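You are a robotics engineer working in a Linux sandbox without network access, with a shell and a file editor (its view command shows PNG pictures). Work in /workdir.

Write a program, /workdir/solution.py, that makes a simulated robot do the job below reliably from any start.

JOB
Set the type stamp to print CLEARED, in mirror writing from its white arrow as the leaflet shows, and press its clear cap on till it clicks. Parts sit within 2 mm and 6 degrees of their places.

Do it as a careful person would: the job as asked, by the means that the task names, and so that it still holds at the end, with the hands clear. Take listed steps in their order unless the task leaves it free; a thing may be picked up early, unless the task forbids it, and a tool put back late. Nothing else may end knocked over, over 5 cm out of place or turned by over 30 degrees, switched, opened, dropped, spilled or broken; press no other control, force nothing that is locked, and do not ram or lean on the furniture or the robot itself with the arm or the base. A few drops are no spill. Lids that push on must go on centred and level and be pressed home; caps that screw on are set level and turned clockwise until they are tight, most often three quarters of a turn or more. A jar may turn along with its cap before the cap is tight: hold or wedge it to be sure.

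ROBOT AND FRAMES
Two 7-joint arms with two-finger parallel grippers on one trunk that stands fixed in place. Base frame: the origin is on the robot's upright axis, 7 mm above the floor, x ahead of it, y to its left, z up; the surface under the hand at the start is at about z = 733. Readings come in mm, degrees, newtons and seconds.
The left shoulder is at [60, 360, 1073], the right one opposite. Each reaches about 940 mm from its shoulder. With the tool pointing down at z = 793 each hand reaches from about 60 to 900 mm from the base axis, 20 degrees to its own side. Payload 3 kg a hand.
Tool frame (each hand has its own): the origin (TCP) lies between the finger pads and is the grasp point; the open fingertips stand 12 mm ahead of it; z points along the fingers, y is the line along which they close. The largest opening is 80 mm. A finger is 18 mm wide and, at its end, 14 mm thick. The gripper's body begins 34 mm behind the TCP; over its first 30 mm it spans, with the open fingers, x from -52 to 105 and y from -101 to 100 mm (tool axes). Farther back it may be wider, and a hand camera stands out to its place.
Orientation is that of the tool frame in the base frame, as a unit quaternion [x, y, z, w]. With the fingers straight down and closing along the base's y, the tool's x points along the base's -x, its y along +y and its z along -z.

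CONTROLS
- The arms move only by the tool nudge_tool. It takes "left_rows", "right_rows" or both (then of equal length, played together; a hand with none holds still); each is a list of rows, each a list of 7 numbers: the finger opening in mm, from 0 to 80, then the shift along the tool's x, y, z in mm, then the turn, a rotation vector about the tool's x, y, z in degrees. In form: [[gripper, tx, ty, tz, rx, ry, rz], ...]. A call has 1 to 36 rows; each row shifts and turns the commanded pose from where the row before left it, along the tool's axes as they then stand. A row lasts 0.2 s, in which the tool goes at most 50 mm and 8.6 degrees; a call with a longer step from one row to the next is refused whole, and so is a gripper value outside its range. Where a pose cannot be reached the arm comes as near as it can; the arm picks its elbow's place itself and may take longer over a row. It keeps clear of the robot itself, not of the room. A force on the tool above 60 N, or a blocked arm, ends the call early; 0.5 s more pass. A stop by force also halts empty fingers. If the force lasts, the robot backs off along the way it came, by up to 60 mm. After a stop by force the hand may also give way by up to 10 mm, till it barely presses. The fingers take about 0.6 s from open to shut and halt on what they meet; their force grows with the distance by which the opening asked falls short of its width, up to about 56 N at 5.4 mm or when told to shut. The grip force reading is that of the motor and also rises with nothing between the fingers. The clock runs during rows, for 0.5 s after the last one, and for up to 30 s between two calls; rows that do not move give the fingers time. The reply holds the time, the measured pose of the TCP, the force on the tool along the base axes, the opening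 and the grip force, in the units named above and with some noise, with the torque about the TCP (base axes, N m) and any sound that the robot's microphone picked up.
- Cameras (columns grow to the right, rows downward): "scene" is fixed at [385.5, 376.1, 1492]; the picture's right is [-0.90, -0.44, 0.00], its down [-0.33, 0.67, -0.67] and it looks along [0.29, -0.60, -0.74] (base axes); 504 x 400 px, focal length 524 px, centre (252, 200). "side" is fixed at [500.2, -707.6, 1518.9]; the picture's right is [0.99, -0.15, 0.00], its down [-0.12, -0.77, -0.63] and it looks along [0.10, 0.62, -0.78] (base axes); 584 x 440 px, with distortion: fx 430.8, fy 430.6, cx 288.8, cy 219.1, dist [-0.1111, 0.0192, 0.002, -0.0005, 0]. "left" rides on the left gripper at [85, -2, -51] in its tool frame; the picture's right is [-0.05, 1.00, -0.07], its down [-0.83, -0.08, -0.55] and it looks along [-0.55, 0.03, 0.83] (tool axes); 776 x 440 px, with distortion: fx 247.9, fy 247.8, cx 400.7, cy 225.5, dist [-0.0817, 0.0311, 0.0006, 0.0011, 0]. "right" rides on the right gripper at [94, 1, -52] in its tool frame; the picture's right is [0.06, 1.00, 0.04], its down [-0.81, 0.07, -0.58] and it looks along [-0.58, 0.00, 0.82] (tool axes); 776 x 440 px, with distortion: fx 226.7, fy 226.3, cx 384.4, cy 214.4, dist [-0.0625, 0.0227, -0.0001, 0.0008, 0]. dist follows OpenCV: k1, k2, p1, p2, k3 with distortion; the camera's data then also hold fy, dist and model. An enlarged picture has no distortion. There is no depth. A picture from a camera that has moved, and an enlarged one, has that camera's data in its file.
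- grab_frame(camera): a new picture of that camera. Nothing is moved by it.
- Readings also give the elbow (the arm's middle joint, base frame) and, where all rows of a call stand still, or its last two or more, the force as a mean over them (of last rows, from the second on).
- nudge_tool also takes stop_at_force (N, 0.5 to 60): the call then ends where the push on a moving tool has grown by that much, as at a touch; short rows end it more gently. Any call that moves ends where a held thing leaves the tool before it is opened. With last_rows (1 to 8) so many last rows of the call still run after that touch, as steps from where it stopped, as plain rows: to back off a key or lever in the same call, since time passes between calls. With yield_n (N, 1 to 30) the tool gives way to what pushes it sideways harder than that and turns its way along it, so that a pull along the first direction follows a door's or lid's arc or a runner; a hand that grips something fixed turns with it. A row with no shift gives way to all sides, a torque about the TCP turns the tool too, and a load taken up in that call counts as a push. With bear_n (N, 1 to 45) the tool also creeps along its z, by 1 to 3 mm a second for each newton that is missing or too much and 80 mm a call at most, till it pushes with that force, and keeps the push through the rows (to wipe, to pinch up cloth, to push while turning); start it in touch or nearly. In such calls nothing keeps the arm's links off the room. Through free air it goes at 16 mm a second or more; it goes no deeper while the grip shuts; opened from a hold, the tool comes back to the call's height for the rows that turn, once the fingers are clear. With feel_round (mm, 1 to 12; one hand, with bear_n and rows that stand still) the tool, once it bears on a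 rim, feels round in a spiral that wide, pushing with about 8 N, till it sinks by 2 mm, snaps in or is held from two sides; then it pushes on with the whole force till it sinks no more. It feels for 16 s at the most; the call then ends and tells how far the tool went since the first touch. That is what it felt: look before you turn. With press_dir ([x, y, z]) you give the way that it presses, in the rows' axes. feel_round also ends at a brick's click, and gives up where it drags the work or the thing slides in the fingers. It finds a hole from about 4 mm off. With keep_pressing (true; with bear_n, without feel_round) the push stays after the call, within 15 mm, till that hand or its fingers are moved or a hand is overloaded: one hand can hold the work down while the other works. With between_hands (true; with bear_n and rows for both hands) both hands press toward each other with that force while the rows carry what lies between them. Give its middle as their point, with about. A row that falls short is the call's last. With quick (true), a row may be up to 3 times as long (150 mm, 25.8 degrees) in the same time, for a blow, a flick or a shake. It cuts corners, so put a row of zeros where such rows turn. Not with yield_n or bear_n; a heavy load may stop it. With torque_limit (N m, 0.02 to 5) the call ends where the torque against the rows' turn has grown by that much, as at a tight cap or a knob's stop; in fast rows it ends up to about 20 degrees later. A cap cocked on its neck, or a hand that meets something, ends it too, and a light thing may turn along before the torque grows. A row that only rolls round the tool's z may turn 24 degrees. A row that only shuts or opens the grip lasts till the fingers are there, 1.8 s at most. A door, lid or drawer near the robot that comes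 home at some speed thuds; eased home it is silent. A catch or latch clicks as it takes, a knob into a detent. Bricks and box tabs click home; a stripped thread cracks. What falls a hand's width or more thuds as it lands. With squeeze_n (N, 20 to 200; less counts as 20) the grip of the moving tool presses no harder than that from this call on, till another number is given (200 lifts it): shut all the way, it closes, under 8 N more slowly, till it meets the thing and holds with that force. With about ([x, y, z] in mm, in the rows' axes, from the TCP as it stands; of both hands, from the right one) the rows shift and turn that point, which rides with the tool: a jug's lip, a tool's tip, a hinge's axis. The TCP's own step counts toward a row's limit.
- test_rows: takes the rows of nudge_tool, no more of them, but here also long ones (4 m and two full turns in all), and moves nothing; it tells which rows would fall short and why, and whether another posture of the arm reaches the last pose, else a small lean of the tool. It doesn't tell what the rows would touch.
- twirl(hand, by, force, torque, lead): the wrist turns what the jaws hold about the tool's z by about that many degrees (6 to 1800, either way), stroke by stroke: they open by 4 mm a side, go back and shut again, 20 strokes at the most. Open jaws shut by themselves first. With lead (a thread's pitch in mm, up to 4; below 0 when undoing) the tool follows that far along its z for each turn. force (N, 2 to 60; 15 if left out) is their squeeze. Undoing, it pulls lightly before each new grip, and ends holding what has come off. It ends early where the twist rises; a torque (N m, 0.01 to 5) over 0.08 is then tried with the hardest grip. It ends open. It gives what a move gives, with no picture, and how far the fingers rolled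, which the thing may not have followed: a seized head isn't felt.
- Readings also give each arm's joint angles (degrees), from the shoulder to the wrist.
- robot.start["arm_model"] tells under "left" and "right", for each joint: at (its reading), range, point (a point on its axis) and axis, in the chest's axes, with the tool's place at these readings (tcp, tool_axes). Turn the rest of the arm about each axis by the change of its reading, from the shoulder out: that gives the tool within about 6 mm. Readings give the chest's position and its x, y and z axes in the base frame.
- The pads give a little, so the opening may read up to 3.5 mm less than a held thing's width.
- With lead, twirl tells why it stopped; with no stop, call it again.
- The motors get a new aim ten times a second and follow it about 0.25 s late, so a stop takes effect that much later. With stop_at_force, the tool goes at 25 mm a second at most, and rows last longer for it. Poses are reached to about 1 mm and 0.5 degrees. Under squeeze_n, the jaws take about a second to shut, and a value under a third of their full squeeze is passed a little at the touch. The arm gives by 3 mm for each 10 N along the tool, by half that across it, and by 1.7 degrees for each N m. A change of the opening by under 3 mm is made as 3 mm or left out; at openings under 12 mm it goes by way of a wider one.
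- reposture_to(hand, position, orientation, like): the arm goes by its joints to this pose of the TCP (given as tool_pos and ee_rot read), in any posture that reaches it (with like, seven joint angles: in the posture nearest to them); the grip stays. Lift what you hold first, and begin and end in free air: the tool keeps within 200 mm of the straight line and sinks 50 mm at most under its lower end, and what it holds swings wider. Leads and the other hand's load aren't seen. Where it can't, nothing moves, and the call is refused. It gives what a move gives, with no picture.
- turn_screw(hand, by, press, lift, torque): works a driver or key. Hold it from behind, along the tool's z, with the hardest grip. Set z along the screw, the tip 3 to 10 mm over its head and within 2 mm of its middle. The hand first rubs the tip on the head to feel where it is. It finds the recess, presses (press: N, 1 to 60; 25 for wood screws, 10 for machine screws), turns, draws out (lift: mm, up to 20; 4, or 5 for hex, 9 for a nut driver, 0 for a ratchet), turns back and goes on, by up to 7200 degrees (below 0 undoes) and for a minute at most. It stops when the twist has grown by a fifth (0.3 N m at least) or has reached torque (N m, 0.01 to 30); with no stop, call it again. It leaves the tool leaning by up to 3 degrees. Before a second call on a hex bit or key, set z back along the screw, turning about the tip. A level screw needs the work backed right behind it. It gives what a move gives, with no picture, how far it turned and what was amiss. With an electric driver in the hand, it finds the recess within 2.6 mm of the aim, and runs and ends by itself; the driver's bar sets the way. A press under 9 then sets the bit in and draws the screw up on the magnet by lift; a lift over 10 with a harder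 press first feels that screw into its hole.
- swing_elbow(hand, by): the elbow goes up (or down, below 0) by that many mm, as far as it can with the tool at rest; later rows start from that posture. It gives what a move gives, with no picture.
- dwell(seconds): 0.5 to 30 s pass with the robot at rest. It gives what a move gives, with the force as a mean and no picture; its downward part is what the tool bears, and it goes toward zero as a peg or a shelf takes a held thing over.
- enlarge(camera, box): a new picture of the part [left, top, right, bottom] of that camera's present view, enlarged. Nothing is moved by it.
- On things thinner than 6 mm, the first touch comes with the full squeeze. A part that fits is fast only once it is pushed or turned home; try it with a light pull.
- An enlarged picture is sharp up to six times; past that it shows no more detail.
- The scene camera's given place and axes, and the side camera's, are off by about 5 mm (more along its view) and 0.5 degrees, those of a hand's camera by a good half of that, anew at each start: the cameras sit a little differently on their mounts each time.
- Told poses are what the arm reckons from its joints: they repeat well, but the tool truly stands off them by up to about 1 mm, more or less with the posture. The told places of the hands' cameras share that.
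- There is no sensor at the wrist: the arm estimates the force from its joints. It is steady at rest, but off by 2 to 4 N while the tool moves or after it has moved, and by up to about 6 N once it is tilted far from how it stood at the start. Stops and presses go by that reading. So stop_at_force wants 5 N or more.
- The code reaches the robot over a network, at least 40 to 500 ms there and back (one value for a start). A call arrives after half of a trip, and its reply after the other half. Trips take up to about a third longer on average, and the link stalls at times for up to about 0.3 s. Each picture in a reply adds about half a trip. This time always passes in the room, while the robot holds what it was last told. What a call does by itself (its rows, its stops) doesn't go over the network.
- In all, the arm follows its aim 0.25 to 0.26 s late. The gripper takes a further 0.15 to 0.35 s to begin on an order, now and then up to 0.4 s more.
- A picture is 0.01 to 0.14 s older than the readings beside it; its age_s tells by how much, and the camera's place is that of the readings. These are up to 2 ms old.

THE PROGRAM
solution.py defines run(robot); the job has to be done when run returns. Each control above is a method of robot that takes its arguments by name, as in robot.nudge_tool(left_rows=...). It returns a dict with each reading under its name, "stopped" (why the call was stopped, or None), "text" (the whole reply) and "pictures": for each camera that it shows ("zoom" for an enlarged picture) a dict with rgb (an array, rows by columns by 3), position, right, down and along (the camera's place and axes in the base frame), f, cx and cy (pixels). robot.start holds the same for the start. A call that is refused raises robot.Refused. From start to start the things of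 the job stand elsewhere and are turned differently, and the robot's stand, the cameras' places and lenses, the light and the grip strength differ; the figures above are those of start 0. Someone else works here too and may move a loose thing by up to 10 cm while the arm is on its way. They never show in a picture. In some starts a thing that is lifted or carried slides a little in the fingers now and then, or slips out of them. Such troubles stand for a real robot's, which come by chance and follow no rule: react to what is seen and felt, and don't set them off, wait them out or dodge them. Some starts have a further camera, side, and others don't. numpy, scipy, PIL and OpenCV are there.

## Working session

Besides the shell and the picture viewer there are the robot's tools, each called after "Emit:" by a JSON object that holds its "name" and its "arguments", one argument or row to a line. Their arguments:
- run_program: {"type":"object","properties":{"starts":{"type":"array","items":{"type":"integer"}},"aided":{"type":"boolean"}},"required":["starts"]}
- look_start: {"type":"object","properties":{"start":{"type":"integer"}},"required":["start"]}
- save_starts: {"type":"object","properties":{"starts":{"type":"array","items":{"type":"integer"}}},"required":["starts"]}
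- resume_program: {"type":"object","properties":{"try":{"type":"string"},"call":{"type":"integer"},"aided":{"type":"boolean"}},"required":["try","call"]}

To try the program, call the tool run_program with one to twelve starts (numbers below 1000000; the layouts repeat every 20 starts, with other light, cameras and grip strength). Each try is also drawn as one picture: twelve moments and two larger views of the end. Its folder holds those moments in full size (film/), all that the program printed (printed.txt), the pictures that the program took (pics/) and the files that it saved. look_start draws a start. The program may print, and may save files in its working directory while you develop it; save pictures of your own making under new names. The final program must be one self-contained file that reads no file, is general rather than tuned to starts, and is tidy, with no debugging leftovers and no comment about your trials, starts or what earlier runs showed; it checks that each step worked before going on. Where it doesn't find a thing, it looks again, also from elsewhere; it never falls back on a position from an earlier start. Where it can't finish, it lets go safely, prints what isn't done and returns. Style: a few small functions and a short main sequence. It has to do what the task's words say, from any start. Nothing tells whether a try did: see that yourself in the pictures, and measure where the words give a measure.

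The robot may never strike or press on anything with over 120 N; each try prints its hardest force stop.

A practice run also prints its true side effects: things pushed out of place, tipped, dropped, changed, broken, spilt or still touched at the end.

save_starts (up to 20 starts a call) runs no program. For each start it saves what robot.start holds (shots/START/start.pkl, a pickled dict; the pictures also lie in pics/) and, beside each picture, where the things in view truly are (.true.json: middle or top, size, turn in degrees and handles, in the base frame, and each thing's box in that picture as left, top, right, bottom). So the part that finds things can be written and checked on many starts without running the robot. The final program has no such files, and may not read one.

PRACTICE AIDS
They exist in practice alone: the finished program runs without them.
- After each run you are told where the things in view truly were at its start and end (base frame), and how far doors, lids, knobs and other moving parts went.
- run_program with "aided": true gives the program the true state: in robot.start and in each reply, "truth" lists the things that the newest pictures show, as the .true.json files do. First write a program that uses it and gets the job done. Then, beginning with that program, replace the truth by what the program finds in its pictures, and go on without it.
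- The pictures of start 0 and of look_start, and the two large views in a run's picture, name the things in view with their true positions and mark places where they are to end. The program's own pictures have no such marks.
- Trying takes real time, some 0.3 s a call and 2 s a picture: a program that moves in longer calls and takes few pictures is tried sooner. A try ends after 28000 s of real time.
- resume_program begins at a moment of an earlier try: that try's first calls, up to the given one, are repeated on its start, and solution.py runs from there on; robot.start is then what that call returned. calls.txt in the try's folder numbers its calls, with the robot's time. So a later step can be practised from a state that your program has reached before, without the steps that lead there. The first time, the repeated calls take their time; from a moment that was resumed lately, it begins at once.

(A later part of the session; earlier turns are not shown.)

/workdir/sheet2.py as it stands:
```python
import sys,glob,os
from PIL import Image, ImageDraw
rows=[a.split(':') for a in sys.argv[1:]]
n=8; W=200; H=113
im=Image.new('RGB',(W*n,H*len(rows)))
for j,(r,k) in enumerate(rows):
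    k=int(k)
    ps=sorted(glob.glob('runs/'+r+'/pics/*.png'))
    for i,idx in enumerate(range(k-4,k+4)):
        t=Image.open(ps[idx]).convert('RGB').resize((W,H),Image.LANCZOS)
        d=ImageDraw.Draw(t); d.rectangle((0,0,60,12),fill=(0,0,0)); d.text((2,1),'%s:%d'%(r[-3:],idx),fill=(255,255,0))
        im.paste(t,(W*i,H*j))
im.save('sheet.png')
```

View /workdir/ends_031.png

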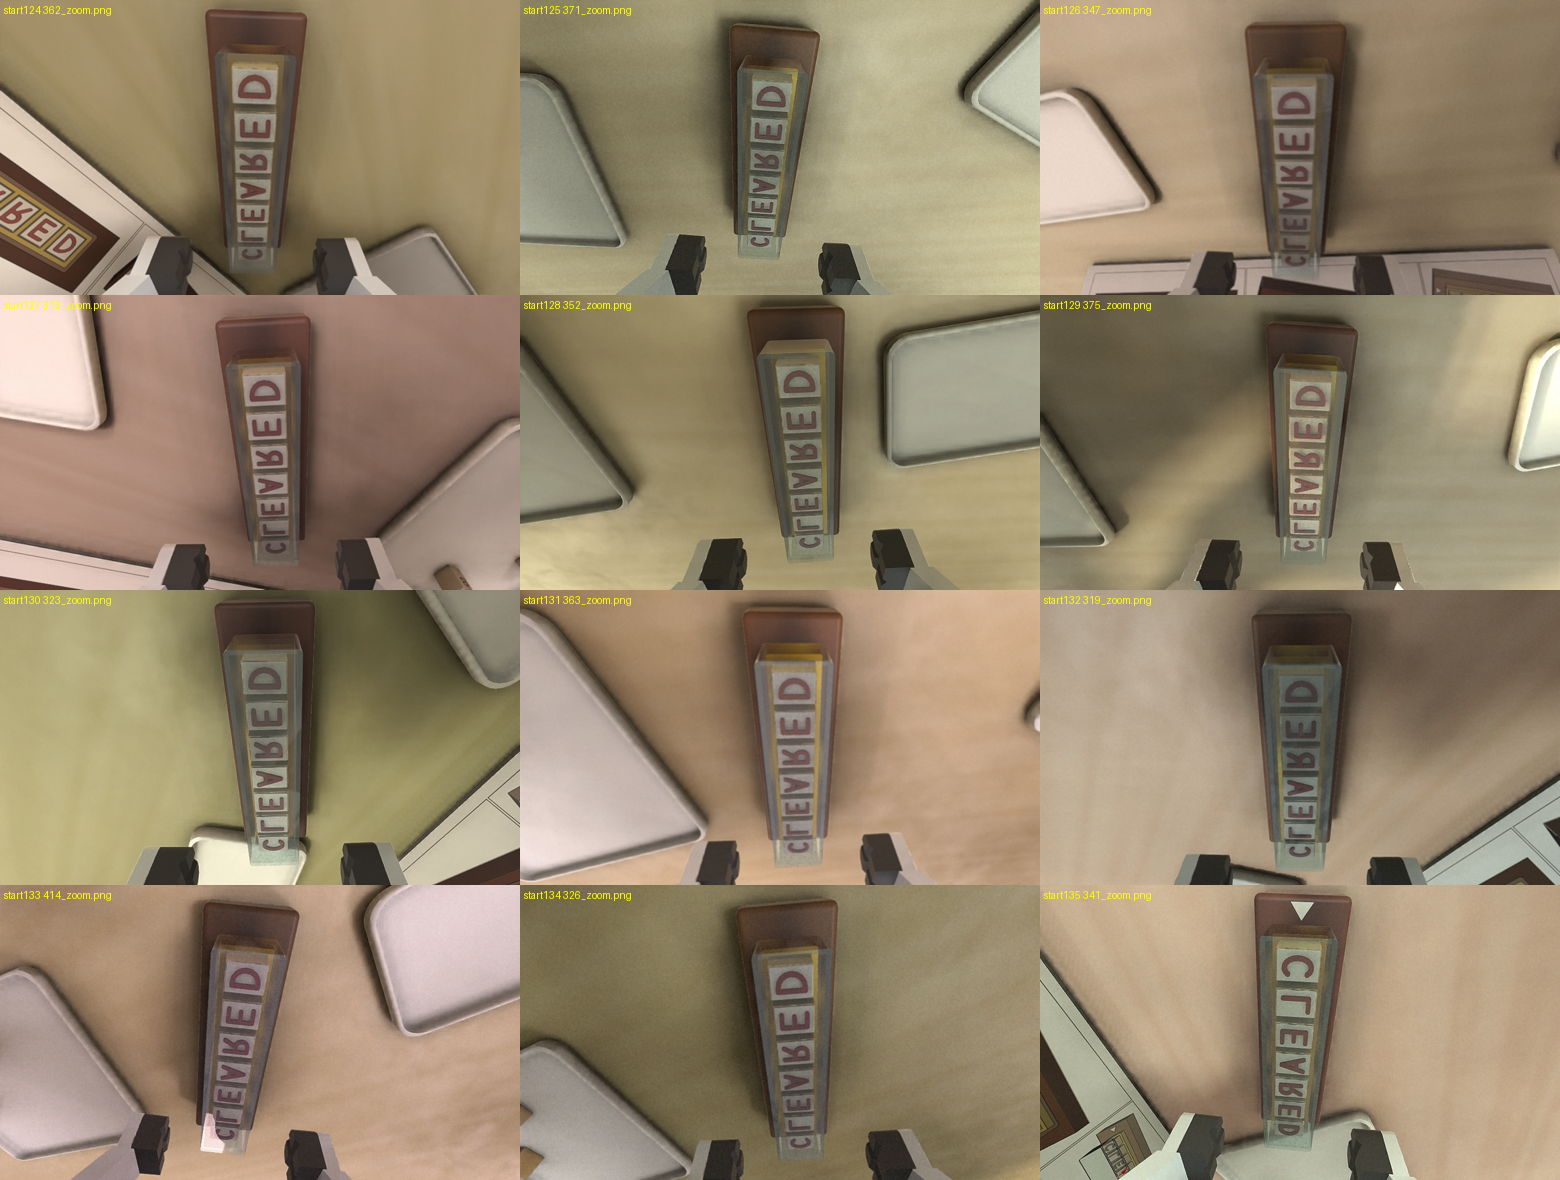

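```bash
cd /workdir && python3 sheet2.py 031_start125:45 031_start126:22 031_start126:42 031_start126:50 031_start126:58 031_start133:50 031_start133:58 031_start133:66 031_start135:48
```

```text
(no output)
```

View /workdir/sheet.png

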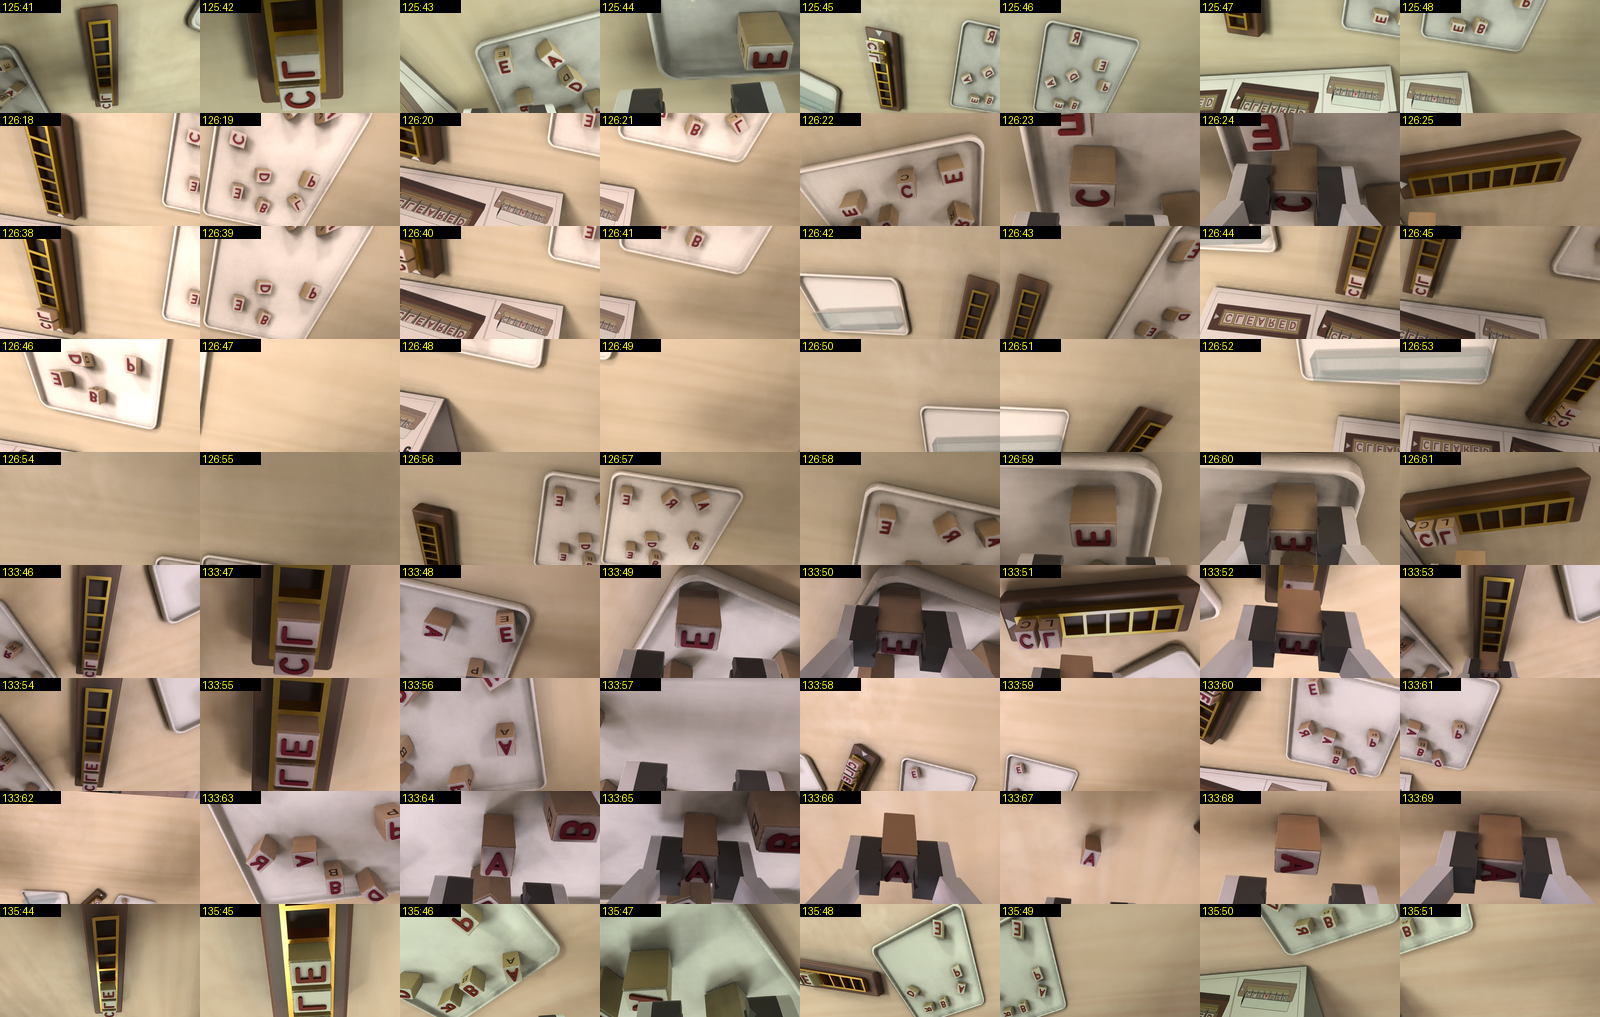

